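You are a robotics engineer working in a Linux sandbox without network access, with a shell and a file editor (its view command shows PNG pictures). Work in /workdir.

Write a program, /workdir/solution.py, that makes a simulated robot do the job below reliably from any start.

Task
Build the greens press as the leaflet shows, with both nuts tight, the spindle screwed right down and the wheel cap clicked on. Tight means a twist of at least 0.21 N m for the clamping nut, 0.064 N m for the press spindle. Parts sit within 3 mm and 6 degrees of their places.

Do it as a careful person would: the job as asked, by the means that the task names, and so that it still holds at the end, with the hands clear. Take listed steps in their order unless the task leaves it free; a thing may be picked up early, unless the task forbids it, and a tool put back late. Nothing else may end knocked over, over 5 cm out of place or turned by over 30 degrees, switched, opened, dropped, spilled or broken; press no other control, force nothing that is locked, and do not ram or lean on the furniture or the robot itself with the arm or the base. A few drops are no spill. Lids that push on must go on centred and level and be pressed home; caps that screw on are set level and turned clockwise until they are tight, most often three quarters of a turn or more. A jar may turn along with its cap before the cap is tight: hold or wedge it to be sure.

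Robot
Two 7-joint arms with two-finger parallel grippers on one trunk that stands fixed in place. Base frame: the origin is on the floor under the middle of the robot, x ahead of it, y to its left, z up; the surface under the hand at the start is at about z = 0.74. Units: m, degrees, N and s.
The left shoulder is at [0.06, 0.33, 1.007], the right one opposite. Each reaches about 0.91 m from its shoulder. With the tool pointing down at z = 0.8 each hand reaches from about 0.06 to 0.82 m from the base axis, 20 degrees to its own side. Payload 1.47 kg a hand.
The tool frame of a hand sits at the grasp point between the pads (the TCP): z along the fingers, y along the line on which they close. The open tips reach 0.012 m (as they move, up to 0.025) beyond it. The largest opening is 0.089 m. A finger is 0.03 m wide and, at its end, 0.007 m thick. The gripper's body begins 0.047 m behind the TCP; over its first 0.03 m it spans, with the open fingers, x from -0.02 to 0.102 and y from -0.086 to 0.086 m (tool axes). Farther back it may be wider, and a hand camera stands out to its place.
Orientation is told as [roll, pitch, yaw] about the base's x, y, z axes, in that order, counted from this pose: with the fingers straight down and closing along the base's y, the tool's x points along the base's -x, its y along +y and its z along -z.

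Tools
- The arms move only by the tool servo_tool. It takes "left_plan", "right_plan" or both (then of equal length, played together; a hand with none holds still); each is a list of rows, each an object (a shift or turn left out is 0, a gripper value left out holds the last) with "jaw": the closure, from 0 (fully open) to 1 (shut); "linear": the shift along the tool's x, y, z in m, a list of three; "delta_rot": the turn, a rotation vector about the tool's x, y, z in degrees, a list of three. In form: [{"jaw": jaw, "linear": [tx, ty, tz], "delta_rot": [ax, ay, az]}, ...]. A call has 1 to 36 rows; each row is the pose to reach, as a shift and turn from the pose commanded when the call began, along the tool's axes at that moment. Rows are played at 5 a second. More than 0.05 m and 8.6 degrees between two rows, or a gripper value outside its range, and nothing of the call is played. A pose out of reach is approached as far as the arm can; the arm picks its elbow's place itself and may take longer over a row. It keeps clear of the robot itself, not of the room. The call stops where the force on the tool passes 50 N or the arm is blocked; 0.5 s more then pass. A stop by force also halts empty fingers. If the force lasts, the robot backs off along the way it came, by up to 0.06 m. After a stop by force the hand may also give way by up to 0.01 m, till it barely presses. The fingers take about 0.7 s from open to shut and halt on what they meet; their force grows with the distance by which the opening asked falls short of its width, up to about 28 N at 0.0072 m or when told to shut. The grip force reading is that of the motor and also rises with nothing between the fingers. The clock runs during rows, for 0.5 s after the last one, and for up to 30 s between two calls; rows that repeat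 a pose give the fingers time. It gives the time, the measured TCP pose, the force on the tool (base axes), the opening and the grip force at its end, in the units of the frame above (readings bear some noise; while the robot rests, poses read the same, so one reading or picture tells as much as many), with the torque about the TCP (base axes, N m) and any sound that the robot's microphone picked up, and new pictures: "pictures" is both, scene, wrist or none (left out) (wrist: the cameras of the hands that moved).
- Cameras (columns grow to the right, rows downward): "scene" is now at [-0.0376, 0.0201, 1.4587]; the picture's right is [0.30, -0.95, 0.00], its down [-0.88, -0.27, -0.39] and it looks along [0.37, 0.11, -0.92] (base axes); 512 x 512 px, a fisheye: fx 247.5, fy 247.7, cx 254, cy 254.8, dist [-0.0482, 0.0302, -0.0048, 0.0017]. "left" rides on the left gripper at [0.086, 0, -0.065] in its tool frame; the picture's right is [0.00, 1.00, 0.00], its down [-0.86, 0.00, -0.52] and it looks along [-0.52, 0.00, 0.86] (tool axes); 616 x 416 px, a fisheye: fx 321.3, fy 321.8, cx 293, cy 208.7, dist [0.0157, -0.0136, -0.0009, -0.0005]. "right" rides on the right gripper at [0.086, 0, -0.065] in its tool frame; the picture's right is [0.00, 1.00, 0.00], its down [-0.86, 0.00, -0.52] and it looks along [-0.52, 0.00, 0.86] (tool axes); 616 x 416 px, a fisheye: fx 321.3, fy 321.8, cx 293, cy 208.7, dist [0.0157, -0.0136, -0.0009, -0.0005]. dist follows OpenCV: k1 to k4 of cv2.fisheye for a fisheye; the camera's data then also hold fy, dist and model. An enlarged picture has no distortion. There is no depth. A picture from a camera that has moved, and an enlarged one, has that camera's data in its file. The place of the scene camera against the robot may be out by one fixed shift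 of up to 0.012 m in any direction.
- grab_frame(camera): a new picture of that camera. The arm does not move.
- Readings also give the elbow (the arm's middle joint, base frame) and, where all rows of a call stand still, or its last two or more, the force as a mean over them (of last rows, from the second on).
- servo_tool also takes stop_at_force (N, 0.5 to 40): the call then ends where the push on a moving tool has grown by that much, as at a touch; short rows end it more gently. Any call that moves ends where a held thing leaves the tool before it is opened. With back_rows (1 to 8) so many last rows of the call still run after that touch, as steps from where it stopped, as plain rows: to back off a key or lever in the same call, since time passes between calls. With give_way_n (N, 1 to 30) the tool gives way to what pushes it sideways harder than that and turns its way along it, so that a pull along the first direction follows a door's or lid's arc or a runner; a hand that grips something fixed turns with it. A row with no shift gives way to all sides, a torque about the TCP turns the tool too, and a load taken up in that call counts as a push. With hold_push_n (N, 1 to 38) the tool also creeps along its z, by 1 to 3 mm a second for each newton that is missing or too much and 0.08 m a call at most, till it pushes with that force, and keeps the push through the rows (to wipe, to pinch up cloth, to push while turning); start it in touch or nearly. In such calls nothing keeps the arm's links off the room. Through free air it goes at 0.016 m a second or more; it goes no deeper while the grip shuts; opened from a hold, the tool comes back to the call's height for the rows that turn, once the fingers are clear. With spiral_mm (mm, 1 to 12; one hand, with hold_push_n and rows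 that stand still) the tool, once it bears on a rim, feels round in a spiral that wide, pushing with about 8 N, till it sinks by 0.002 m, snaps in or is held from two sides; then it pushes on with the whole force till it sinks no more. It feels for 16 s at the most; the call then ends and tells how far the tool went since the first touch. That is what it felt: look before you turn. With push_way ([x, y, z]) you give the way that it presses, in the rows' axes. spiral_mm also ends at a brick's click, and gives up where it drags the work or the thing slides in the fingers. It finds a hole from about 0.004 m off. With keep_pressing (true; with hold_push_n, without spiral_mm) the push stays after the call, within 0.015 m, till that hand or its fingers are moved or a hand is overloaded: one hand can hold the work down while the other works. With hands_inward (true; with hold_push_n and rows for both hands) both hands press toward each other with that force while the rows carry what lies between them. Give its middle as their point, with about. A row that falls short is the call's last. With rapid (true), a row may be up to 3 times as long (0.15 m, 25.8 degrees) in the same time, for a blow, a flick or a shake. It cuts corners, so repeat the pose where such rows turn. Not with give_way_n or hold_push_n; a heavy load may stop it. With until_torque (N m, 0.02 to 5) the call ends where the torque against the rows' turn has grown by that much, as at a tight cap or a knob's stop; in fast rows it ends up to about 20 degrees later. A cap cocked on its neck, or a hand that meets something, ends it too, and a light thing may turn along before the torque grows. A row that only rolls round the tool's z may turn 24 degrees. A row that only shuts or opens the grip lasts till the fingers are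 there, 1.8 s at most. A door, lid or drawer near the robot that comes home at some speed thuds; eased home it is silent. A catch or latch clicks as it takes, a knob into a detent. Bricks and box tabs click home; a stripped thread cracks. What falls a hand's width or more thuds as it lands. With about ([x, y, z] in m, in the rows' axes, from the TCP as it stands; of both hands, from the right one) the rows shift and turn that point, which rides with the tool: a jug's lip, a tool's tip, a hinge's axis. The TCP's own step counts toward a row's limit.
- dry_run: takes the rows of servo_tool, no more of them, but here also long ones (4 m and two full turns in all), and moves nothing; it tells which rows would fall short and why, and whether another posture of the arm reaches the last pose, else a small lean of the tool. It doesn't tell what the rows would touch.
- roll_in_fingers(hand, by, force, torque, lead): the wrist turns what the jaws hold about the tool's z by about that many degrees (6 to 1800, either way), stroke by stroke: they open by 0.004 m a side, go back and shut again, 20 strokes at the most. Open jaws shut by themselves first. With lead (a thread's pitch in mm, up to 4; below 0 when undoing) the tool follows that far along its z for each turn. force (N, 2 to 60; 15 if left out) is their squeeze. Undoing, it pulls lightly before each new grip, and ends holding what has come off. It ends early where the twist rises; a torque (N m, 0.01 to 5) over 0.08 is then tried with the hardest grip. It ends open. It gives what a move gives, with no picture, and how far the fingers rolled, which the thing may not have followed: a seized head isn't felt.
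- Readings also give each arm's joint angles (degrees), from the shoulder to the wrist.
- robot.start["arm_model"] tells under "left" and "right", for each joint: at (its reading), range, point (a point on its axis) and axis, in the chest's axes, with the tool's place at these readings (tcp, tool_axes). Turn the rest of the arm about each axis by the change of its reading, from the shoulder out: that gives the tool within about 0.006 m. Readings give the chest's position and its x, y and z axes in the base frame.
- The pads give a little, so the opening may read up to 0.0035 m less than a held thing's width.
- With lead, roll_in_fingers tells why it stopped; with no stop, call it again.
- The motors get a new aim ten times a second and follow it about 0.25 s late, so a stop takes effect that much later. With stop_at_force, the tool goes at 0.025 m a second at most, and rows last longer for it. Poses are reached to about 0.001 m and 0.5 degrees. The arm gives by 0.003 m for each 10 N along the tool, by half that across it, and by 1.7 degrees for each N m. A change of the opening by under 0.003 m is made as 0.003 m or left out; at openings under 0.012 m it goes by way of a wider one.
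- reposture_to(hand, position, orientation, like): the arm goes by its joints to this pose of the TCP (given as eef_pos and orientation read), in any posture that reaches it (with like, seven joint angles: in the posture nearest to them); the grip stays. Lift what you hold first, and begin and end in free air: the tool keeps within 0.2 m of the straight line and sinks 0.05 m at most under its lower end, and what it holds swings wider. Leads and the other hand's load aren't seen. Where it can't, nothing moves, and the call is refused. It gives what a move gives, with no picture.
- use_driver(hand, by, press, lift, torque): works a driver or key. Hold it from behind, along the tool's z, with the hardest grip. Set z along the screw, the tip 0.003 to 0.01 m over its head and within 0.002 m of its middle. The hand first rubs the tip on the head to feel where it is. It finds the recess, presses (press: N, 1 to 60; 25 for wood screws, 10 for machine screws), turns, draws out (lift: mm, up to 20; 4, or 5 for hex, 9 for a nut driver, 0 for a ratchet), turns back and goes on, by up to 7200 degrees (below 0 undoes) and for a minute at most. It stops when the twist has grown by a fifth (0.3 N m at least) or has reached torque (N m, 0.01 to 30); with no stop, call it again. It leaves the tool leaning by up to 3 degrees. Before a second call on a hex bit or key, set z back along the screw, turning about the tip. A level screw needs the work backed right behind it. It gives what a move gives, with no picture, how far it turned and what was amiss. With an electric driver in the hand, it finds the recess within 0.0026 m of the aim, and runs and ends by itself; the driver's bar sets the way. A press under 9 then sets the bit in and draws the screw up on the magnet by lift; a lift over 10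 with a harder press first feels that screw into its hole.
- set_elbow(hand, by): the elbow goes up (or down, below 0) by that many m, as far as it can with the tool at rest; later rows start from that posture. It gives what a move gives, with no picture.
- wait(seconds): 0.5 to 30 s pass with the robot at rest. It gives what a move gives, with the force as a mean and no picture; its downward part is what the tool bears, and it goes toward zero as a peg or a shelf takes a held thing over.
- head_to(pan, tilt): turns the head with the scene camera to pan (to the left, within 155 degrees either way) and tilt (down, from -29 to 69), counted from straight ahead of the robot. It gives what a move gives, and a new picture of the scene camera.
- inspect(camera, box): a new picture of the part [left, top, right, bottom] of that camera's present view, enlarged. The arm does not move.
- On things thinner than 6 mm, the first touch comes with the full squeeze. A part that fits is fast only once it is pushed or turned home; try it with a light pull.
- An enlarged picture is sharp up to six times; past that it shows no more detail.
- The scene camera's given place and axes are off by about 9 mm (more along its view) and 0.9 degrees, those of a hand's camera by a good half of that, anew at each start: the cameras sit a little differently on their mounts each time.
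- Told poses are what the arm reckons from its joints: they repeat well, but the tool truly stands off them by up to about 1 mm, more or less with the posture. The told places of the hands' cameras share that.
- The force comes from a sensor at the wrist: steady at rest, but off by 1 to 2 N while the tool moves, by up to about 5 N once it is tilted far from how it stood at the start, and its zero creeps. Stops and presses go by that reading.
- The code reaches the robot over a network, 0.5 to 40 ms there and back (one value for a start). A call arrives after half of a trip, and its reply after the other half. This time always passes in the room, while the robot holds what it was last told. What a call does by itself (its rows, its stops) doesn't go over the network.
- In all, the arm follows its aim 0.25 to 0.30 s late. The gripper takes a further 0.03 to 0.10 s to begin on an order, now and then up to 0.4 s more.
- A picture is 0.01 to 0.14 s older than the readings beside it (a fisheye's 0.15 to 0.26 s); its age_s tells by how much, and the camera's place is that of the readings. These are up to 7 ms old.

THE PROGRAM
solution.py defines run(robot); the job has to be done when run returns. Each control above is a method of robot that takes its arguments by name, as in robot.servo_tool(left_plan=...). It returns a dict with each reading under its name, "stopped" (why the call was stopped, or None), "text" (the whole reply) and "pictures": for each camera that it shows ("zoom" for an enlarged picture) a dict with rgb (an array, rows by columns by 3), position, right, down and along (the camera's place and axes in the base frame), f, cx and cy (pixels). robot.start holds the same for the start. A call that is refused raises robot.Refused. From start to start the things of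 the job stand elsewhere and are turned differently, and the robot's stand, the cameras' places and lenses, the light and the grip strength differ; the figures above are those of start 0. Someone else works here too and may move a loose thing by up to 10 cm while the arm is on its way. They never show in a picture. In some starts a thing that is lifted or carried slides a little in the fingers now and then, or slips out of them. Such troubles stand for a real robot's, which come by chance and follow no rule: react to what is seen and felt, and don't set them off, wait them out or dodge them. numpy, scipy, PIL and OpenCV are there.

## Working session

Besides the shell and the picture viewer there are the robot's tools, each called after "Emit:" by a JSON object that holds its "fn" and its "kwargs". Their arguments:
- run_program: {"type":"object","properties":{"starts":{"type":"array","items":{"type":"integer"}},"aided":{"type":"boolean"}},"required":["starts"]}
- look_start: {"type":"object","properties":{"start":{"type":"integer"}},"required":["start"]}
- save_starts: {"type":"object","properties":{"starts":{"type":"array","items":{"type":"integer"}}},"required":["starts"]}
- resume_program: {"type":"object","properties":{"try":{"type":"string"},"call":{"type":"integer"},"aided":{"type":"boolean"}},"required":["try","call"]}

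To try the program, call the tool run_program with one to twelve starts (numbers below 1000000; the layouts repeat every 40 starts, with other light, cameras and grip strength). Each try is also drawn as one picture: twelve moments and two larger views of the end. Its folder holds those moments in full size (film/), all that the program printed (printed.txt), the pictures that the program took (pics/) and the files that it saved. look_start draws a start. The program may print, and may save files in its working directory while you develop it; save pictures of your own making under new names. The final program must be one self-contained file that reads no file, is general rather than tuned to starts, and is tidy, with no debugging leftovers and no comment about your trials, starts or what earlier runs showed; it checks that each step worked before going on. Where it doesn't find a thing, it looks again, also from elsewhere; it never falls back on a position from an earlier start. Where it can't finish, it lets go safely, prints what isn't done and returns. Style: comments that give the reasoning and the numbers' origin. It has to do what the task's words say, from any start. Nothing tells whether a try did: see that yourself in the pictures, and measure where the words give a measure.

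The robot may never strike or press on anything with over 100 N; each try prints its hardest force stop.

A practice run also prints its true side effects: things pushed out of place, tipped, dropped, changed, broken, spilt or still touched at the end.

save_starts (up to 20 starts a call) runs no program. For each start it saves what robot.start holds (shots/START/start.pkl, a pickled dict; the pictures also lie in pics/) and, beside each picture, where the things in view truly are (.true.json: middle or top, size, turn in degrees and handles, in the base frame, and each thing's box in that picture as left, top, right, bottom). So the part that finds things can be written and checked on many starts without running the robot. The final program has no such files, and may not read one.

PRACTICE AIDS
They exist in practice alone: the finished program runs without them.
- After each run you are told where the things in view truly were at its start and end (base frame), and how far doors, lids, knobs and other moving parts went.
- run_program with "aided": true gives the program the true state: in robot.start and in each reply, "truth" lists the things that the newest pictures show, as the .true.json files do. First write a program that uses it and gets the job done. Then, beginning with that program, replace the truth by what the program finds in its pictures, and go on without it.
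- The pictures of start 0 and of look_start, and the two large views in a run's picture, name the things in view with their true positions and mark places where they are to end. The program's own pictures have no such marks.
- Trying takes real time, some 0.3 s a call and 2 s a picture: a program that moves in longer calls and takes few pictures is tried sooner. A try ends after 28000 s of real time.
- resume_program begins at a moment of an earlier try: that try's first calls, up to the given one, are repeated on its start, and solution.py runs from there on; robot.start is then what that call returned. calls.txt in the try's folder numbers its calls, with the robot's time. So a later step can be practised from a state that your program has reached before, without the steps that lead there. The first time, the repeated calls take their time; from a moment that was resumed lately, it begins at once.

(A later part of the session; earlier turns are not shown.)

```bash
cd /workdir && ls && wc -l src/*.py dev/*.py && cat dev/mk.sh && cat src/p1_geom.py src/p2_shapes.py
```

```text
__pycache__
dev
pics
runs
shots
solution.py
src
start0
   75 src/p1_geom.py
  260 src/p2_shapes.py
  240 src/p3_vision.py
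  115 src/p4_find.py
  224 src/p5_arm.py
   63 src/p6_plan.py
  303 src/p7_cell.py
   41 dev/base.py
   35 dev/cam.py
   15 dev/det.py
   56 dev/dims.py
   69 dev/h_base.py
   24 dev/h_cal.py
   52 dev/h_dims.py
   23 dev/h_survey.py
   22 dev/h_t1.py
    7 dev/h_t2.py
    7 dev/ov.py
   28 dev/sv.py
   22 dev/tools.py
 1681 total
#!/bin/bash
# builds solution.py from the parts, plus an optional harness
cd /workdir; cat src/p*.py "$@" > solution.py; python3 -m py_compile solution.py
from itertools import product

import cv2
import numpy as np
from scipy.ndimage import maximum_filter1d
from scipy.optimize import least_squares
from scipy.spatial.transform import Rotation

MM = 0.001
TABLE = 0.74        # height of the table top, from the robot's description


# --------------------------------------------------------------------------
# Poses are 4 x 4 matrices in the base frame; angles are in degrees.
# --------------------------------------------------------------------------

def frame(position=(0, 0, 0), axes=np.eye(3)):
    pose = np.eye(4)
    pose[:3, :3], pose[:3, 3] = axes, position
    return pose


def turn(order, *angles):
    """Turns about the moving axes named in `order`, as a pose."""
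    angles = angles if len(angles) > 1 else angles[0]
    return frame(axes=Rotation.from_euler(order, angles, degrees=True).as_matrix())


def shift(x=0.0, y=0.0, z=0.0):
    return frame((x, y, z))


def standing(x, y, z=TABLE, yaw=0.0):
    return shift(x, y, z) @ turn("Z", yaw)


def small(step):
    """The pose made of a shift (step[:3]) and a rotation vector (step[3:])."""
    return frame(step[:3], Rotation.from_rotvec(step[3:], degrees=True).as_matrix())


def as_step(pose):
    return np.r_[pose[:3, 3], Rotation.from_matrix(pose[:3, :3]).as_rotvec(degrees=True)]


def inverse(pose):
    return frame(-pose[:3, :3].T @ pose[:3, 3], pose[:3, :3].T)


def carry(pose, points):
    return np.asarray(points, float) @ pose[:3, :3].T + pose[:3, 3]


def bearing(vector):
    return float(np.degrees(np.arctan2(vector[1], vector[0])))


def heading(angle):
    return np.array([np.cos(np.radians(angle)), np.sin(np.radians(angle)), 0.0])


def wrap(angle, period=360.0):
    return (angle + period / 2) % period - period / 2


def lean(pose):
    """How far the z axis of a pose is from upright."""
    return float(np.degrees(np.arccos(np.clip(pose[2, 2], -1, 1))))


def apart(a, b):
    """Distance between two poses, seen from above."""
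    return float(np.linalg.norm(a[:2, 3] - b[:2, 3]))


# --------------------------------------------------------------------------
# Shapes. The same models serve to find a part in a picture and to keep the
# hand clear of it.
# --------------------------------------------------------------------------

class Solid:
    """A section swept along z. All sizes are given in mm.

    The section is a point (which gives round things), a box with the half
    sides `box`, or a six-lobed star. `profile` lists (z, growth): the section
    grows outward by that much at that height, which also makes chamfers.
    A solid that isn't `drawn` is only an obstacle; it may `slant` along x."""

    def __init__(self, profile, box=None, lobes=0.0, at=(0, 0), hole=False, drawn=True, slant=0.0):
        self.z, self.grow = np.array(profile, float).T * MM
        self.box = None if box is None else np.array(box) * MM
        self.lobes, self.at = lobes * MM, np.array(at) * MM
        self.hole, self.drawn, self.slant = hole, drawn, slant

    def distance(self, points):
        """Roughly the distance of points from the surface; negative inside."""
        z = points[..., 2]
        x, y = points[..., 0] - self.at[0] - self.slant * z, points[..., 1] - self.at[1]
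        if self.box is not None:
            side = np.maximum(np.abs(x) - self.box[0], np.abs(y) - self.box[1])
        else:
            side = np.hypot(x, y)
            if self.lobes:
                side = side - self.lobes * np.cos(6 * np.arctan2(y, x))
        side = np.maximum(side - np.interp(z, self.z, self.grow), self.z[0] - z)
        return side if self.hole else np.maximum(side, z - self.z[-1])      # holes are open above

    def scatter(self):
        """Random points in and about the solid, one in 8 cubic mm."""
        half = self.grow.max() + (np.full(2, self.lobes) if self.box is None else self.box)
        low, high = np.r_[self.at - half, self.z[0]], np.r_[self.at + half, self.z[-1]]
        return np.random.default_rng(0).uniform(low, high, (int(np.prod(high - low) / 8e-9), 3))

    def curves(self, eye, spacing):
        """Its edges and its outline as seen from `eye`, as lines of points."""
        def line(a, b):
            return np.linspace(a, b, max(3, int(np.linalg.norm(np.subtract(b, a)) / spacing)))

        centre = np.r_[self.at, 0.0]
        signs = np.array([(1, 1), (-1, 1), (-1, -1), (1, -1), (1, 1)])
        rings = list(zip(self.z, self.grow))
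        for z, grow in rings:
            if self.box is not None:
                corners = np.c_[signs * (self.box + grow), np.full(5, z)] + centre
                yield from (line(a, b) for a, b in zip(corners, corners[1:]))
            elif grow > 0:
                angle = np.linspace(0, 2 * np.pi, max(16, int(2 * np.pi * grow / spacing)))
                r = grow + self.lobes * np.cos(6 * angle)
                yield np.c_[r * np.cos(angle), r * np.sin(angle), np.full(len(r), z)] + centre
        to_eye = (eye - centre)[:2]
        for (z0, r0), (z1, r1) in zip(rings, rings[1:]):
            if z1 - z0 < 3 * MM or self.lobes or self.hole:
                continue
            if self.box is not None:
                for sign in signs[:4]:
                    yield line(np.r_[sign * (self.box + r0), z0],
                               np.r_[sign * (self.box + r1), z1]) + centre
            elif np.linalg.norm(to_eye) > max(r0, r1):
                opening = np.degrees(np.arccos(r0 / np.linalg.norm(to_eye)))
                for sign in (-1, 1):
                    way = heading(bearing(to_eye) + sign * opening)
                    yield line(way * r0 + (0, 0, z0), way * r1 + (0, 0, z1)) + centre


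class Shape:
    """A thing made of solids, with its origin in the middle of its underside.

    period: the turn about z after which it is the same again; 0 if it is round.
    rests: the poses, counted from the table top, in which it may be found.
    pinches: the places where it may be gripped."""

    def __init__(self, name, colour, period, solids, rests=(np.eye(4),), pinches=()):
        self.name, self.colour, self.period = name, colour, period
        self.solids, self.rests, self.pinches = solids, rests, pinches
        full = [s for s in solids if not s.hole]
        self.height = max(s.z[-1] for s in full)
        self.radius = max(np.linalg.norm(np.abs(s.at) + s.box + s.grow.max()) if s.box is not None
                          else np.linalg.norm(s.at) + s.grow.max() + s.lobes for s in full)
        # Points inside it: they stand for its bulk, and a picture shows its colour there.
        cloud = np.vstack([s.scatter() for s in full if s.drawn])
        self.body = np.random.default_rng(0).permutation(cloud[self.distance(cloud) < 0])[:300]

    def distance(self, points):
        result = np.inf
        for solid in self.solids:       # a hole cuts the solids listed before it
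            own = solid.distance(points)
            result = np.maximum(result, -own) if solid.hole else np.minimum(result, own)
        return result

    def hides(self, points, eye):
        """Which points (in the shape's frame) the shape hides from the eye."""
        rays = eye - points
        length = np.linalg.norm(rays, axis=1, keepdims=True)
        rays = rays / length
        # Only the stretch of each ray within the shape's bounding ball is walked.
        middle, ball = (0, 0, self.height / 2), np.hypot(self.radius, self.height / 2)
        nearest = np.sum((middle - points) * rays, axis=1, keepdims=True)
        half = np.sqrt(np.maximum(0, ball ** 2 + nearest ** 2 - np.sum(
            (middle - points) ** 2, axis=1, keepdims=True)))
        first, last = np.clip(nearest - half, 0, length), np.clip(nearest + half, 0, length)
        hidden = (last > first)[:, 0]
        if hidden.any():
            steps = (first + (last - first) * np.linspace(0.06, 1, 50) ** 2)[hidden]
            walked = points[hidden, None] + rays[hidden, None] * steps[..., None]
            hidden[hidden] = (self.distance(walked) < -0.08 * MM).any(axis=1)
        return hidden

    def edges(self, eye, spacing):
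        """Points on the edges that the eye sees, and the edges' directions."""
        curves = [c for s in self.solids if s.drawn for c in s.curves(eye, spacing)]
        points = np.vstack([(c[1:] + c[:-1]) / 2 for c in curves])
        ways = np.vstack([np.diff(c, axis=0) for c in curves])
        keep = (np.abs(self.distance(points)) < 0.3 * MM) & ~self.hides(points, eye)
        return points[keep], ways[keep] / np.linalg.norm(ways[keep], axis=1, keepdims=True)


def barrel(radius, z0, z1, chamfer=0.0, **more):
    """A cylinder whose upper edge is chamfered."""
    top = [(z1 - chamfer, radius), (z1, radius - chamfer)] if chamfer else [(z1, radius)]
    return Solid([(z0, radius)] + top, **more)


def brick(length, width, z0, z1, **more):
    return Solid([(z0, 0), (z1, 0)], box=(length / 2, width / 2), **more)


def bore(radius, z0, z1, chamfer=0.0, **more):
    """A round hole. It overshoots a little so that it leaves no skin."""
    return barrel(radius, z0 - 0.1, z1 + 0.1, -chamfer, hole=True, **more)


def slot(side, z0, z1):
    return brick(side, side, z0 - 0.1, z1 + 0.1, hole=True)


class Pinch:
    """A grip across `width` on the line through (x, y), closing along y. All in mm.

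    The tips stay above the height `low`, and the part lies `bite` deep between
    the pads. The grip can be repeated every `every` degrees round the part."""

    def __init__(self, width, low, bite, x=0, y=0, every=15):
        self.width, self.low, self.bite, self.at = width * MM, low * MM, bite * MM, (x * MM, y * MM)
        self.spins = range(0, 360, every)


def lying(height, tip=90.0, middle=0.0):
    """A part tipped over by `tip` degrees; the point `middle` mm up its axis is `height` mm high."""
    return shift(z=height * MM) @ turn("Y", tip) @ shift(z=-middle * MM)


# The sizes (mm) were measured in enlarged pictures of the parts.
ROD_X = 105
STAND = Shape("press stand", "metal", 180, [
    brick(260, 170, 0, 10),
    *[Solid([(10, 5), (160, 5), (161, 4), (180, 4), (181, 3)], at=(x, 0)) for x in (-ROD_X, ROD_X)],
    *[Solid([(10, 5), (12, 5), (20, 0.5)], at=(x, y))
      for x in (-57.8, 57.8) for y in (-57.8, 57.8)]])
# A flat pad bridges a curved wall, so these 3 mm walls grip like 4.6 mm ones.
DISH = Shape("drip dish", "white", 0, [barrel(75, 0, 28), bore(72, 4, 28)],
             pinches=[Pinch(4.6, 7, 10, y=y) for y in (-72.7, 72.7)])
CUP = Shape("strainer cup", "metal", 0, [barrel(68, 0, 60), bore(65, 4, 60)],
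            pinches=[Pinch(4.8, 30, 12, y=y) for y in (-65.6, 65.6)])
TRIVET = Shape("cross trivet", "black", 90, [brick(138, 12, 0, 12), brick(12, 138, 0, 12)],
               pinches=[Pinch(12, 1.5, 5, x=x, every=90) for x in (-26, 26)])
PLATE = Shape("press plate", "white", 0, [barrel(62, 0, 6), barrel(12, 6, 75)],
              pinches=[Pinch(24, 46, 12)])
SLEEVE = Shape("long sleeve", "black", 0, [barrel(11, 0, 110, 0.6), bore(5.4, 0, 110, 0.9)],
               rests=[shift(z=8 * MM)], pinches=[Pinch(22, 76, 12)])
BEAM = Shape("cross beam", "green", 180, [
    brick(250, 39.9, 0.1, 11.9), slot(25.2, 0.1, 11.9),
    *[bore(5.85, 0.1, 11.9, at=(x, 0)) for x in (-ROD_X, ROD_X)]],
             pinches=[Pinch(40, 1.5, 5, x=x, every=180) for x in (0, -50, 50)])
SPACER = Shape("short spacer", "white", 0, [barrel(11, 0, 16, 0.6), bore(5.3, 0, 16, 0.6)],
               pinches=[Pinch(22, 2, 7)])
BUSH = Shape("square bush", "brass", 90, [brick(24, 24, 0, 10), brick(36, 36, 10, 26), bore(7, 0, 26)],
             pinches=[Pinch(36, 12, 7, every=90)])
WASHER = Shape("thick washer", "brass", 0, [barrel(13, 0, 8, 0.6), bore(5.3, 0, 8, 0.6)],
               pinches=[Pinch(26, 1.5, 3)])
NUT = Shape("clamping nut", "red", 60,
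            [barrel(9, 0, 5), barrel(15.5, 5, 17, 0.8, lobes=1.25), bore(4.3, 0, 17)],
            pinches=[Pinch(29.6, 3, 7, every=60)])
SPINDLE = Shape("press spindle", "metal", 90,
                [barrel(6.8, 0, 52), barrel(16, 52, 67, 1), brick(11.8, 11.8, 67, 85), barrel(4, 85, 94, 1)],
                rests=[lying(15.7, 80, 52), shift(z=4 * MM)],
                pinches=[Pinch(32, 44, 11), Pinch(32, 44, 6), Pinch(11.8, 69, 6)])
WHEEL = Shape("hand wheel", "red", 90,
              [barrel(50, 0, 9.7), bore(39, 0, 9.7), brick(80, 7.8, 1, 8), brick(7.8, 80, 1, 8),
               barrel(15, 0, 17), slot(13.1, 0, 17)],
              pinches=[Pinch(30, 11, 3)])
CAP = Shape("wheel cap", "black", 0, [Solid([(0, 12), (11.5, 12), (14, 0)])],
            pinches=[Pinch(24, 2.5, 4.5)])
BLOCK = Shape("spindle block", "wood", 90, [brick(56, 56, 0, 40), bore(7.9, 4, 40)])
# The part of the rack that one sleeve stands on.
PEG = Shape("rack peg", "wood", 0, [barrel(32, 0, 8), barrel(4, 8, 48)])
# An A3 page that leans back by 30 degrees, away from the robot. Of its base only the front is seen.
LEAFLET = Shape("leaflet", "metal", 180,
                [brick(40, 420, 0, 3), brick(192, 418, 0, 3, at=(77, 0), drawn=False),
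                 brick(60, 418, 3, 260, at=(11, 0), drawn=False, slant=0.577)],
                rests=[turn("Z", -90)])


class Thing:
    def __init__(self, shape, pose):
        self.shape, self.pose = shape, pose

    def middle(self):
        return carry(self.pose, (0, 0, self.shape.height / 2))

    def likely_turns(self, most):
        """The turns about the vertical that are worth trying in a search."""
        upright_and_round = self.shape.period == 0 and abs(self.pose[2, 2]) > 0.99
        return (0,) if upright_and_round else np.arange(-most, most + 1, 4)

    def overlaps(self, other, share=0.1):
        """Whether the other one takes up this share of its room."""
        inside = other.shape.distance(carry(inverse(other.pose) @ self.pose, self.shape.body))
        return (inside < 0.5 * MM).mean() > share


def clearance(balls, things):
    """The smallest gap between balls (x, y, z, radius) and the table or these things."""
    gap = (balls[:, 2] - balls[:, 3]).min() - TABLE
    for thing in things:
        bound = np.hypot(thing.shape.radius, thing.shape.height / 2)
        near = balls[np.linalg.norm(balls[:, :3] - thing.middle(), axis=1) - balls[:, 3] < bound + gap]
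        if len(near):
            gap = min(gap, (thing.shape.distance(carry(inverse(thing.pose), near[:, :3])) - near[:, 3]).min())
    return gap


def hand_balls(opening):
    """Balls (x, y, z, radius) that fill the hand, in the tool's frame; sizes from pictures of it.

    The fingers are true to size. The rest is some 5 mm stouter than it is."""
    face, tip = opening / 2 / MM, tip_length(opening) / MM
    finger = ([(x, face + 3.5, tip - 3.5, 3.5) for x in (-11.5, -5.7, 0, 5.7, 11.5)]
              + [(x, face + 6.5, tip - z, 6.5) for x in (-8.5, 0, 8.5) for z in (13, 22, 31, 40)]
              + [(x, face + y, tip - z, 9) for x in (-9, 9)
                 for y, z in ((9, 50), (18, 52), (28, 58), (37, 66), (32, 78))]
              + [(0, 32, -72, 25), (0, 24, -100, 35), (0, 14, -140, 45)])
    rest = [(0, 0, -72, 25), (0, 0, -185, 48), (0, 0, -240, 58), (0, 50, -160, 28), (-42, 0, -85, 22),
            (-42, 0, -108, 22), (94, 0, -78, 29), (65, 0, -100, 22), (40, 0, -120, 22)]
    return np.vstack([finger, np.multiply(finger, (1, -1, 1, 1)), rest]) * MM


def tip_length(opening):
    """How far the fingertips reach beyond the TCP; they swing on 55 mm links."""
    return float(np.sqrt(0.055 ** 2 - (opening / 2 - 0.009) ** 2) - 0.0305)


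def carry_balls(pose, balls):
    return np.c_[carry(pose, balls[:, :3]), balls[:, 3]]
```

```bash
cd /workdir && cat src/p3_vision.py src/p4_find.py
```

```text
# --------------------------------------------------------------------------
# Pictures, and fitting shapes to the edges in them
# --------------------------------------------------------------------------

# Bounds on (warmth, greenness, lightness): log ratios of the colour channels, counted from
# those of the blue table, which takes out the camera's colour cast and exposure.
COLOURS = {"table": ((-0.2, -0.07, -9), (0.13, 0.07, 9)),
           "white": ((0.22, -0.08, -0.15), (0.55, 0.08, 9)),
           "black": ((0.13, -0.08, -9), (0.55, 0.08, -0.3)),
           "metal": ((0.13, -0.08, -9), (0.55, 0.08, 9)),
           "green": ((-0.2, 0.12, -9), (0.4, 9, 9)),
           "red": ((0.55, -9, -9), (9, -0.17, 9)),
           "brass": ((0.5, 0.07, -9), (9, 9, 9)),
           "wood": ((0.58, -0.1, -9), (1.25, 0.1, 9))}


class View:
    """A picture with its camera. `hand` holds the balls of the hand that is in it."""

    def __init__(self, picture, fix=np.eye(4), hand=()):
        axes = np.array([picture["right"], picture["down"], picture["along"]], float).T
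        self.told = frame(picture["position"], Rotation.from_matrix(axes).as_matrix())
        self.focal = np.array([picture["f"], picture.get("fy", picture["f"])])
        self.centre = np.array([picture["cx"], picture["cy"]])
        self.fisheye = picture.get("dist")
        self.rgb = np.asarray(picture["rgb"])
        # On a log scale an edge between two dark faces counts like one between bright ones.
        self.tone = cv2.GaussianBlur(np.log(self.rgb.astype(np.float32) + 30), (0, 0), 0.8)
        self.hidden_by = []     # things that may stand in the way
        self.hand, self.colours = hand, {}
        self.correct(fix)

    def correct(self, fix):
        """Go from the camera's told pose to its true one, and blank out the fingers."""
        self.pose = self.told @ fix
        self.open = np.zeros(self.rgb.shape[:2], np.uint8)
        self.open[3:-3, 3:-3] = 1
        for *centre, radius in self.hand:
            local = carry(inverse(self.pose), centre)
            if local[2] > 0.5 * np.linalg.norm(local) > radius:
                ring = local + (radius + MM) * np.array([heading(a) for a in range(0, 360, 30)])
                cv2.fillConvexPoly(self.open, self.lens(ring).astype(np.int32), 0)

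    def coloured(self, name):
        """A map that is 1 where the picture has this colour."""
        if not self.colours:
            red, green, blue = cv2.split(np.log(
                cv2.GaussianBlur(self.rgb.astype(np.float32), (0, 0), 0.7) + 12))
            hue = np.dstack([red - blue, green - (red + blue) / 2, (red + green + blue) / 3])
            # The table is the bluest large thing in sight.
            table = hue[..., 0] < np.percentile(hue[..., 0], 8) + 0.08
            hue -= np.median(hue[table], axis=0)
            self.colours = {key: np.all((hue > low) & (hue < high), axis=2).astype(np.uint8)
                            for key, (low, high) in COLOURS.items()}
        return self.colours[name]

    def bend(self, angle):
        return 1 + sum(k * angle ** (2 * i + 2) for i, k in enumerate(self.fisheye))

    def lens(self, local):
        """Pixels of points given in the camera's frame."""
        if self.fisheye is None:
            flat = local[..., :2] / np.maximum(local[..., 2:], 1e-6)
        else:
            off = np.linalg.norm(local[..., :2], axis=-1, keepdims=True) + 1e-12
            angle = np.arctan2(off, local[..., 2:])
            flat = local[..., :2] / off * angle * self.bend(np.minimum(angle, 1.3))
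        return flat * self.focal + self.centre

    def pixels(self, points):
        return self.lens(carry(inverse(self.pose), points))

    def on_level(self, pixels, z):
        """Where the rays through these pixels meet the height z."""
        flat = (np.asarray(pixels, float) - self.centre) / self.focal
        ahead = np.ones(flat.shape[:-1] + (1,))
        if self.fisheye is not None:
            angle = bent = np.linalg.norm(flat, axis=-1, keepdims=True) + 1e-12
            for _ in range(6):
                angle = bent / self.bend(angle)
            flat, ahead = flat / bent * np.sin(angle), np.cos(angle)
        rays = np.concatenate([flat, ahead], axis=-1) @ self.pose[:3, :3].T
        return self.pose[:3, 3] + rays * (z - self.pose[2, 3]) / np.minimum(rays[..., 2:], -1e-3)

    def read(self, image, pixels):
        """Whether a map is set at these pixels; outside the picture it is not."""
        if not pixels.size:
            return np.zeros(pixels.shape[:-1], bool)
        grid = pixels.reshape(len(pixels) if pixels.ndim > 1 else 1, -1, 2).astype(np.float32)
        return cv2.remap(image, grid, None, cv2.INTER_NEAREST).reshape(pixels.shape[:-1]) > 0

    def shows(self, pixels):
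        return self.read(self.open, pixels)

    def scale(self, point):
        """Pixels per metre at this point."""
        return self.focal[0] / np.linalg.norm(point - self.pose[:3, 3])

    def edges(self, shape, pose):
        """The edge points of a shape (in its frame) that this picture should show."""
        eye = self.pose[:3, 3]
        spacing = np.clip(shape.radius / 18, 0.8 * MM, 4 * MM)
        points, ways = shape.edges(carry(inverse(pose), eye), spacing)
        keep = self.shows(self.pixels(carry(pose, points)))
        for other in self.hidden_by:
            back = inverse(other.pose)
            keep[keep] = ~other.shape.hides(carry(back @ pose, points[keep]), carry(back, eye))
        return points[keep], ways[keep]

    def outline(self, local_pose, points, ways):
        """Pixels and unit normals of edge points, for a pose in the camera's frame."""
        pixels = self.lens(carry(local_pose, points))
        along = self.lens(carry(local_pose, points + ways * 0.1 * MM)) - pixels
        along /= np.linalg.norm(along, axis=1, keepdims=True) + 1e-12
        return pixels, along[:, ::-1] * (1, -1)

    def nearest_edges(self, pixels, normals, reach):
        """Offset (px) along each normal to the likeliest edge, and how clear that edge is."""
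        offsets = np.arange(-int(reach) - 3, int(reach) + 4)
        profile = 0
        for aside in (-1.5, 0, 1.5):        # three lines side by side average the grain away
            start = pixels + aside * normals[:, ::-1] * (1, -1)
            grid = (start[:, None] + offsets[:, None] * normals[:, None]).astype(np.float32)
            profile = profile + cv2.remap(self.tone, grid, None, cv2.INTER_LINEAR,
                                          borderMode=cv2.BORDER_REPLICATE) / 3
        slope = np.linalg.norm(profile[:, 2:] - profile[:, :-2], axis=2) / 2
        before, here, after = slope[:, :-2], slope[:, 1:-1], slope[:, 2:]
        peak = (here >= before) & (here > after) & (here > 0.012)
        where = offsets[2:-2] + 0.5 * (after - before) / np.maximum(2 * here - before - after, 1e-6)
        clear = peak * here ** 2 / (here ** 2 + 0.035 ** 2)
        best = np.argmax(clear * np.exp(-2 * (where * peak / reach) ** 2), axis=1)
        rows = np.arange(len(pixels))
        return (where * peak)[rows, best], clear[rows, best]

    def edge_field(self, blur):
        """Edge direction at each pixel as a doubled angle, weighted by clearness and spread."""
        gx = cv2.Sobel(self.tone, -1, 1, 0, scale=1 / 8)
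        gy = cv2.Sobel(self.tone, -1, 0, 1, scale=1 / 8)
        xx, yy, xy = (gx * gx).sum(2), (gy * gy).sum(2), (gx * gy).sum(2)
        field = np.dstack([xx - yy, 2 * xy]) / (xx + yy + 0.05 ** 2)[..., None]
        return cv2.GaussianBlur(field, (0, 0), blur)


def search(views, shape, guess, span, yaws=(0,)):
    """The best pose on a grid of level shifts (up to `span`) and turns about the vertical."""
    step = max(span / 10, 0.5 * MM)
    line = np.arange(-span, span + step / 2, step)
    shifts = np.stack(np.meshgrid(line, line, [0.0]), axis=-1).reshape(-1, 3)
    poses = [frame(guess[:3, 3], (turn("Z", yaw) @ guess)[:3, :3]) for yaw in yaws]
    scores = np.zeros((len(poses), len(shifts))) - 1e-3 * np.linalg.norm(shifts, axis=1)
    for view in views:
        field = view.edge_field(max(1.0, 0.7 * step * view.scale(guess[:3, 3])))
        for score, pose in zip(scores, poses):
            points, ways = view.edges(shape, pose)
            if len(points) >= 10:
                _, normals = view.outline(inverse(view.pose) @ pose, points, ways)
                doubled = np.c_[normals[:, 0] ** 2 - normals[:, 1] ** 2, 2 * normals.prod(axis=1)]
                grid = view.pixels(carry(pose, points) + shifts[:, None]).astype(np.float32)
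                score += (cv2.remap(field, grid, None, cv2.INTER_LINEAR) * doubled).sum(2).mean(1)
    best_pose, best_shift = np.unravel_index(scores.argmax(), scores.shape)
    return shift(*shifts[best_shift]) @ poses[best_pose]


def adjust(sightings, sigma, reach):
    """Robust least squares on the distances between model edges and picture edges.

    A sighting is (view, shape, place); place(x) gives the shape's pose in that
    camera's frame for the unknowns x, which are expected within `sigma` of 0.
    Edges are first sought within `reach` (m), then ever closer.
    Returns x and the share of the model's edges that the pictures confirm."""
    sigma = np.asarray(sigma, float)
    free, x = np.flatnonzero(sigma), np.zeros(len(sigma))
    support = 0.0
    for stage in np.geomspace(reach, 0.4 * MM, 4):
        samples = [view.edges(shape, view.pose @ place(x)) for view, shape, place in sightings]
        for _ in range(3):
            rows, misses, hits = [np.diag(1 / sigma[free])], [-x[free] / sigma[free]], []
            for (view, _, place), (points, ways) in zip(sightings, samples):
                if len(points) < 10:
                    continue
                pose = place(x)
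                scale = view.focal[0] / np.linalg.norm(carry(pose, points.mean(0)))
                window = max(2.0, stage * scale)
                pixels, normals = view.outline(pose, points, ways)
                offset, clear = view.nearest_edges(pixels, normals, window)
                hits.append((clear > 0.2) & (np.abs(offset) < max(1.2, 0.35 * MM * scale)))
                # Errors along an edge go together: a picture counts as 16 points, each good
                # to a third of the window.
                weight = (np.sqrt(clear * 16 / len(points)) * 3 / window) / (1 + (2 * offset / window) ** 2)
                slopes = []
                for i in free:
                    step = np.eye(len(x))[i] * sigma[i] * 1e-3
                    moved = view.lens(carry(place(x + step), points)) - pixels
                    slopes.append((moved * normals).sum(1) / step[i])
                rows.append(np.array(slopes).T * weight[:, None])
                misses.append(offset * weight)
            x[free] += np.linalg.lstsq(np.vstack(rows), np.concatenate(misses), rcond=None)[0]
            support = float(np.concatenate(hits).mean()) if hits else 0.0
    return x, support


def fit(views, shape, guess, sigma, reach=2 * MM, axes=np.eye(3)):
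    """Refine a pose. `sigma` tells how far it may shift along and turn about `axes`."""
    pivot = frame(carry(guess, (0, 0, shape.height / 2)), axes)

    def moved(x):
        return pivot @ small(x) @ inverse(pivot) @ guess

    x, support = adjust([(v, shape, lambda x, v=v: inverse(v.pose) @ moved(x)) for v in views],
                        sigma, reach)
    return moved(x), support


def calibrate(views, thing, span):
    """The correction of a hand camera's pose, from views of one thing lying on the table.

    Seen from several sides, the thing seems to stand in several places; the
    correction is the one that makes them agree. It is sought within `span`."""
    shape, seen = thing.shape, []
    for view in views:
        # Most of the error lies along the view, where it changes the apparent size.
        guesses = [search([view], shape, shift(z=dz) @ thing.pose, 2.5 * span)
                   for dz in np.linspace(-span, span, 1 + 2 * int(span / (6 * MM)))]
        pose, _ = max((fit([view], shape, guess, [0.005] * 3 + [0.3, 0.3, 3], 3 * MM)
                       for guess in guesses), key=lambda result: result[1])
        seen.append(carry(inverse(view.pose) @ pose, np.zeros(3)))

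    def local(view, x):         # x: camera correction (6), then the thing's shift and turn (6)
        return inverse(view.pose @ small(x[:6])) @ thing.pose @ small(x[6:])

    # The robot's description gives about 5 mm and half a degree for the camera.
    sigma = np.array([0.006, 0.006, 0.01, 0.5, 0.5, 0.5, 0.02, 0.02, 0, 0, 0, 3])
    rough = sigma * least_squares(lambda u: np.r_[np.concatenate(
        [local(v, u * sigma)[:3, 3] - point for v, point in zip(views, seen)]) / MM, u],
        np.zeros(12), loss="soft_l1").x
    x, support = adjust([(v, shape, lambda x, v=v: local(v, rough + x)) for v in views], sigma, 3 * MM)
    x += rough
    return small(x[:6]), thing.pose @ small(x[6:]), support


# --------------------------------------------------------------------------
# Finding things anywhere on the table: first by colour, then by their edges
# --------------------------------------------------------------------------

class Survey:
    """Views of the table, laid over a grid of cells and layers above it."""

    CELL, LAYER = 2.5 * MM, 8 * MM
    AREA = ((0.1, 1.05), (-0.55, 0.95))     # a little more than the hands reach, in x and y

    def __init__(self, views):
        self.views, self.layers, self.maps = views, {}, {}
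        self.grid = np.stack(np.meshgrid(*[np.arange(*span, self.CELL) for span in self.AREA],
                                         indexing="ij"), axis=-1)
        # The table top is the convex hull of the larger patches of its colour.
        blue = sum(view.read(view.coloured("table"), pixels) * weight - 0.5 * weight
                   for view, (pixels, weight) in zip(views, self.layer(0))) > 0
        blue = cv2.morphologyEx(blue.astype(np.uint8), cv2.MORPH_OPEN, np.ones((9, 9)))
        self.table = np.zeros_like(blue)
        if blue.any():
            cv2.fillConvexPoly(self.table, cv2.convexHull(cv2.findNonZero(blue)), 1)

    def layer(self, number):
        """For each view, the pixels of a layer's cells and how much they count."""
        if number not in self.layers:
            points = np.insert(self.grid, 2, TABLE + (number + 0.5) * self.LAYER, axis=2)
            self.layers[number] = []
            for view in self.views:
                pixels, rays = view.pixels(points).astype(np.float32), view.pose[:3, 3] - points
                # Steep views count most, since little is hidden from them.
                steep = (rays[..., 2] / np.linalg.norm(rays, axis=2)).astype(np.float32) ** 6
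                self.layers[number].append((pixels, steep * (steep > 0.02) * view.shows(pixels)))
        return self.layers[number]

    def evidence(self, colour, number):
        """Two maps: that a cell is filled with this colour, and that it is free of it.

        One view that sees the table or a wooden holder through a cell proves it free.
        Beyond the table's edge the grey floor tells little either way."""
        if (colour, number) not in self.maps:
            filled, total, free = 0, 1e-3, 0
            for view, (pixels, weight) in zip(self.views, self.layer(number)):
                own = view.read(view.coloured(colour), pixels)
                ground = view.read(view.coloured("table") | view.coloured("wood"), pixels)
                filled, total = filled + own * weight, total + weight
                free = np.maximum(free, (weight > 0) * ~own * np.float32(0.4 + 0.6 * ground))
            self.maps[colour, number] = (filled / total * np.float32(0.7 + 0.3 * self.table),
                                         np.where(self.table, free, np.float32(0.8)))
        return self.maps[colour, number]

    def average(self, colour, kind, points):
        """The mean evidence at these points, with their origin put on each cell in turn."""
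        return sum(np.roll(self.evidence(colour, int(max(0, z) / self.LAYER))[kind],
                           (-round(x / self.CELL), -round(y / self.CELL)), axis=(0, 1))
                   for x, y, z in points) / len(points)

    def room(self, things):
        """A map of how far each cell is from these things, up to 0.1 m."""
        room = np.full(self.table.shape, 0.1)
        for thing in things:
            near = np.abs(self.grid - thing.middle()[:2]).max(axis=2) < thing.shape.radius + 0.1
            floor = np.insert(self.grid[near], 2, TABLE + 2 * MM, axis=1)
            room[near] = np.minimum(room[near], thing.shape.distance(carry(inverse(thing.pose), floor)))
        return room

    def matches(self, shape, rest, allowed, count):
        """The allowed places where the shape's colour fills it and the table shows round it."""
        bulk = carry(rest, shape.body)
        # The border: points a little outside the shape, as seen from above.
        ways = np.random.default_rng(0).uniform(0, 360, len(bulk))
        border = bulk + (5 * MM + shape.radius / 8) * np.array([heading(way) for way in ways])
        plumb = border[:, None] * (1, 1, 0) + np.linspace((0, 0, MM), (0, 0, bulk[:, 2].max()), 30)
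        gaps = shape.distance(carry(inverse(rest), plumb)).min(axis=1)
        border = border[gaps > 0.6 * gaps.max()][:32]

        span = max(1, shape.period) if lean(rest) % 180 < 1 else 360
        size = np.linalg.norm(bulk[:, :2], axis=1).max()
        yaws = np.arange(0, span, np.clip(0.5 / size, 5, 20))
        # Squaring the border's share tells a whole thing from the rim of a larger one.
        scores = np.array([self.average(shape.colour, 0, carry(turn("Z", yaw), bulk[:32])) * allowed
                           * self.average(shape.colour, 1, carry(turn("Z", yaw), border)) ** 2 for yaw in yaws])
        for _ in range(count):
            k, i, j = np.unravel_index(scores.argmax(), scores.shape)
            if scores[k, i, j] < 0.2:
                break
            yield scores[k, i, j], Thing(shape, standing(*self.grid[i, j], TABLE, yaws[k]) @ rest)
            near = np.linalg.norm(self.grid - self.grid[i, j], axis=2) < max(0.02, size / 2)
            scores[(np.abs(wrap(yaws - yaws[k], span)) < 95)[:, None, None] & near] = 0

    def detect(self, shape, known, about, within):
        """Likely things of this shape, besides the known ones, as (score, thing); the best first."""
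        # Only the wooden block shares its place with another thing.
        allowed = ((self.room([other for other in known if other.shape is not BLOCK]) > 0)
                   & (cv2.dilate(self.table, np.ones((9, 9))) > 0)
                   & (np.linalg.norm(self.grid - about[:2], axis=2) < within))
        results = []
        for rest in shape.rests:
            # The floor beside the table is as grey as metal, which makes for more false leads.
            for colour, thing in self.matches(shape, rest, allowed, 10 if shape is SPINDLE else 5):
                body = carry(thing.pose, shape.body)
                views = sorted(self.views, key=lambda v: v.scale(thing.middle())
                               * v.shows(v.pixels(body)).mean())[-2:]
                for view in views:
                    view.hidden_by = known
                span = 6 * MM + max(shape.radius, shape.height * np.sin(np.radians(lean(rest)))) / 8
                thing.pose, support = fit(
                    views, shape, search(views, shape, thing.pose, span, thing.likely_turns(8)),
                    [0.005, 0.005, 0, 0, 0, 4], span / 3)
                results.append((colour * support, thing))
        found = []
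        for score, thing in sorted(results, key=lambda result: -result[0]):
            if not any(thing.overlaps(other) for other in known + [other for _, other in found]):
                found.append((score, thing))
        return found
```

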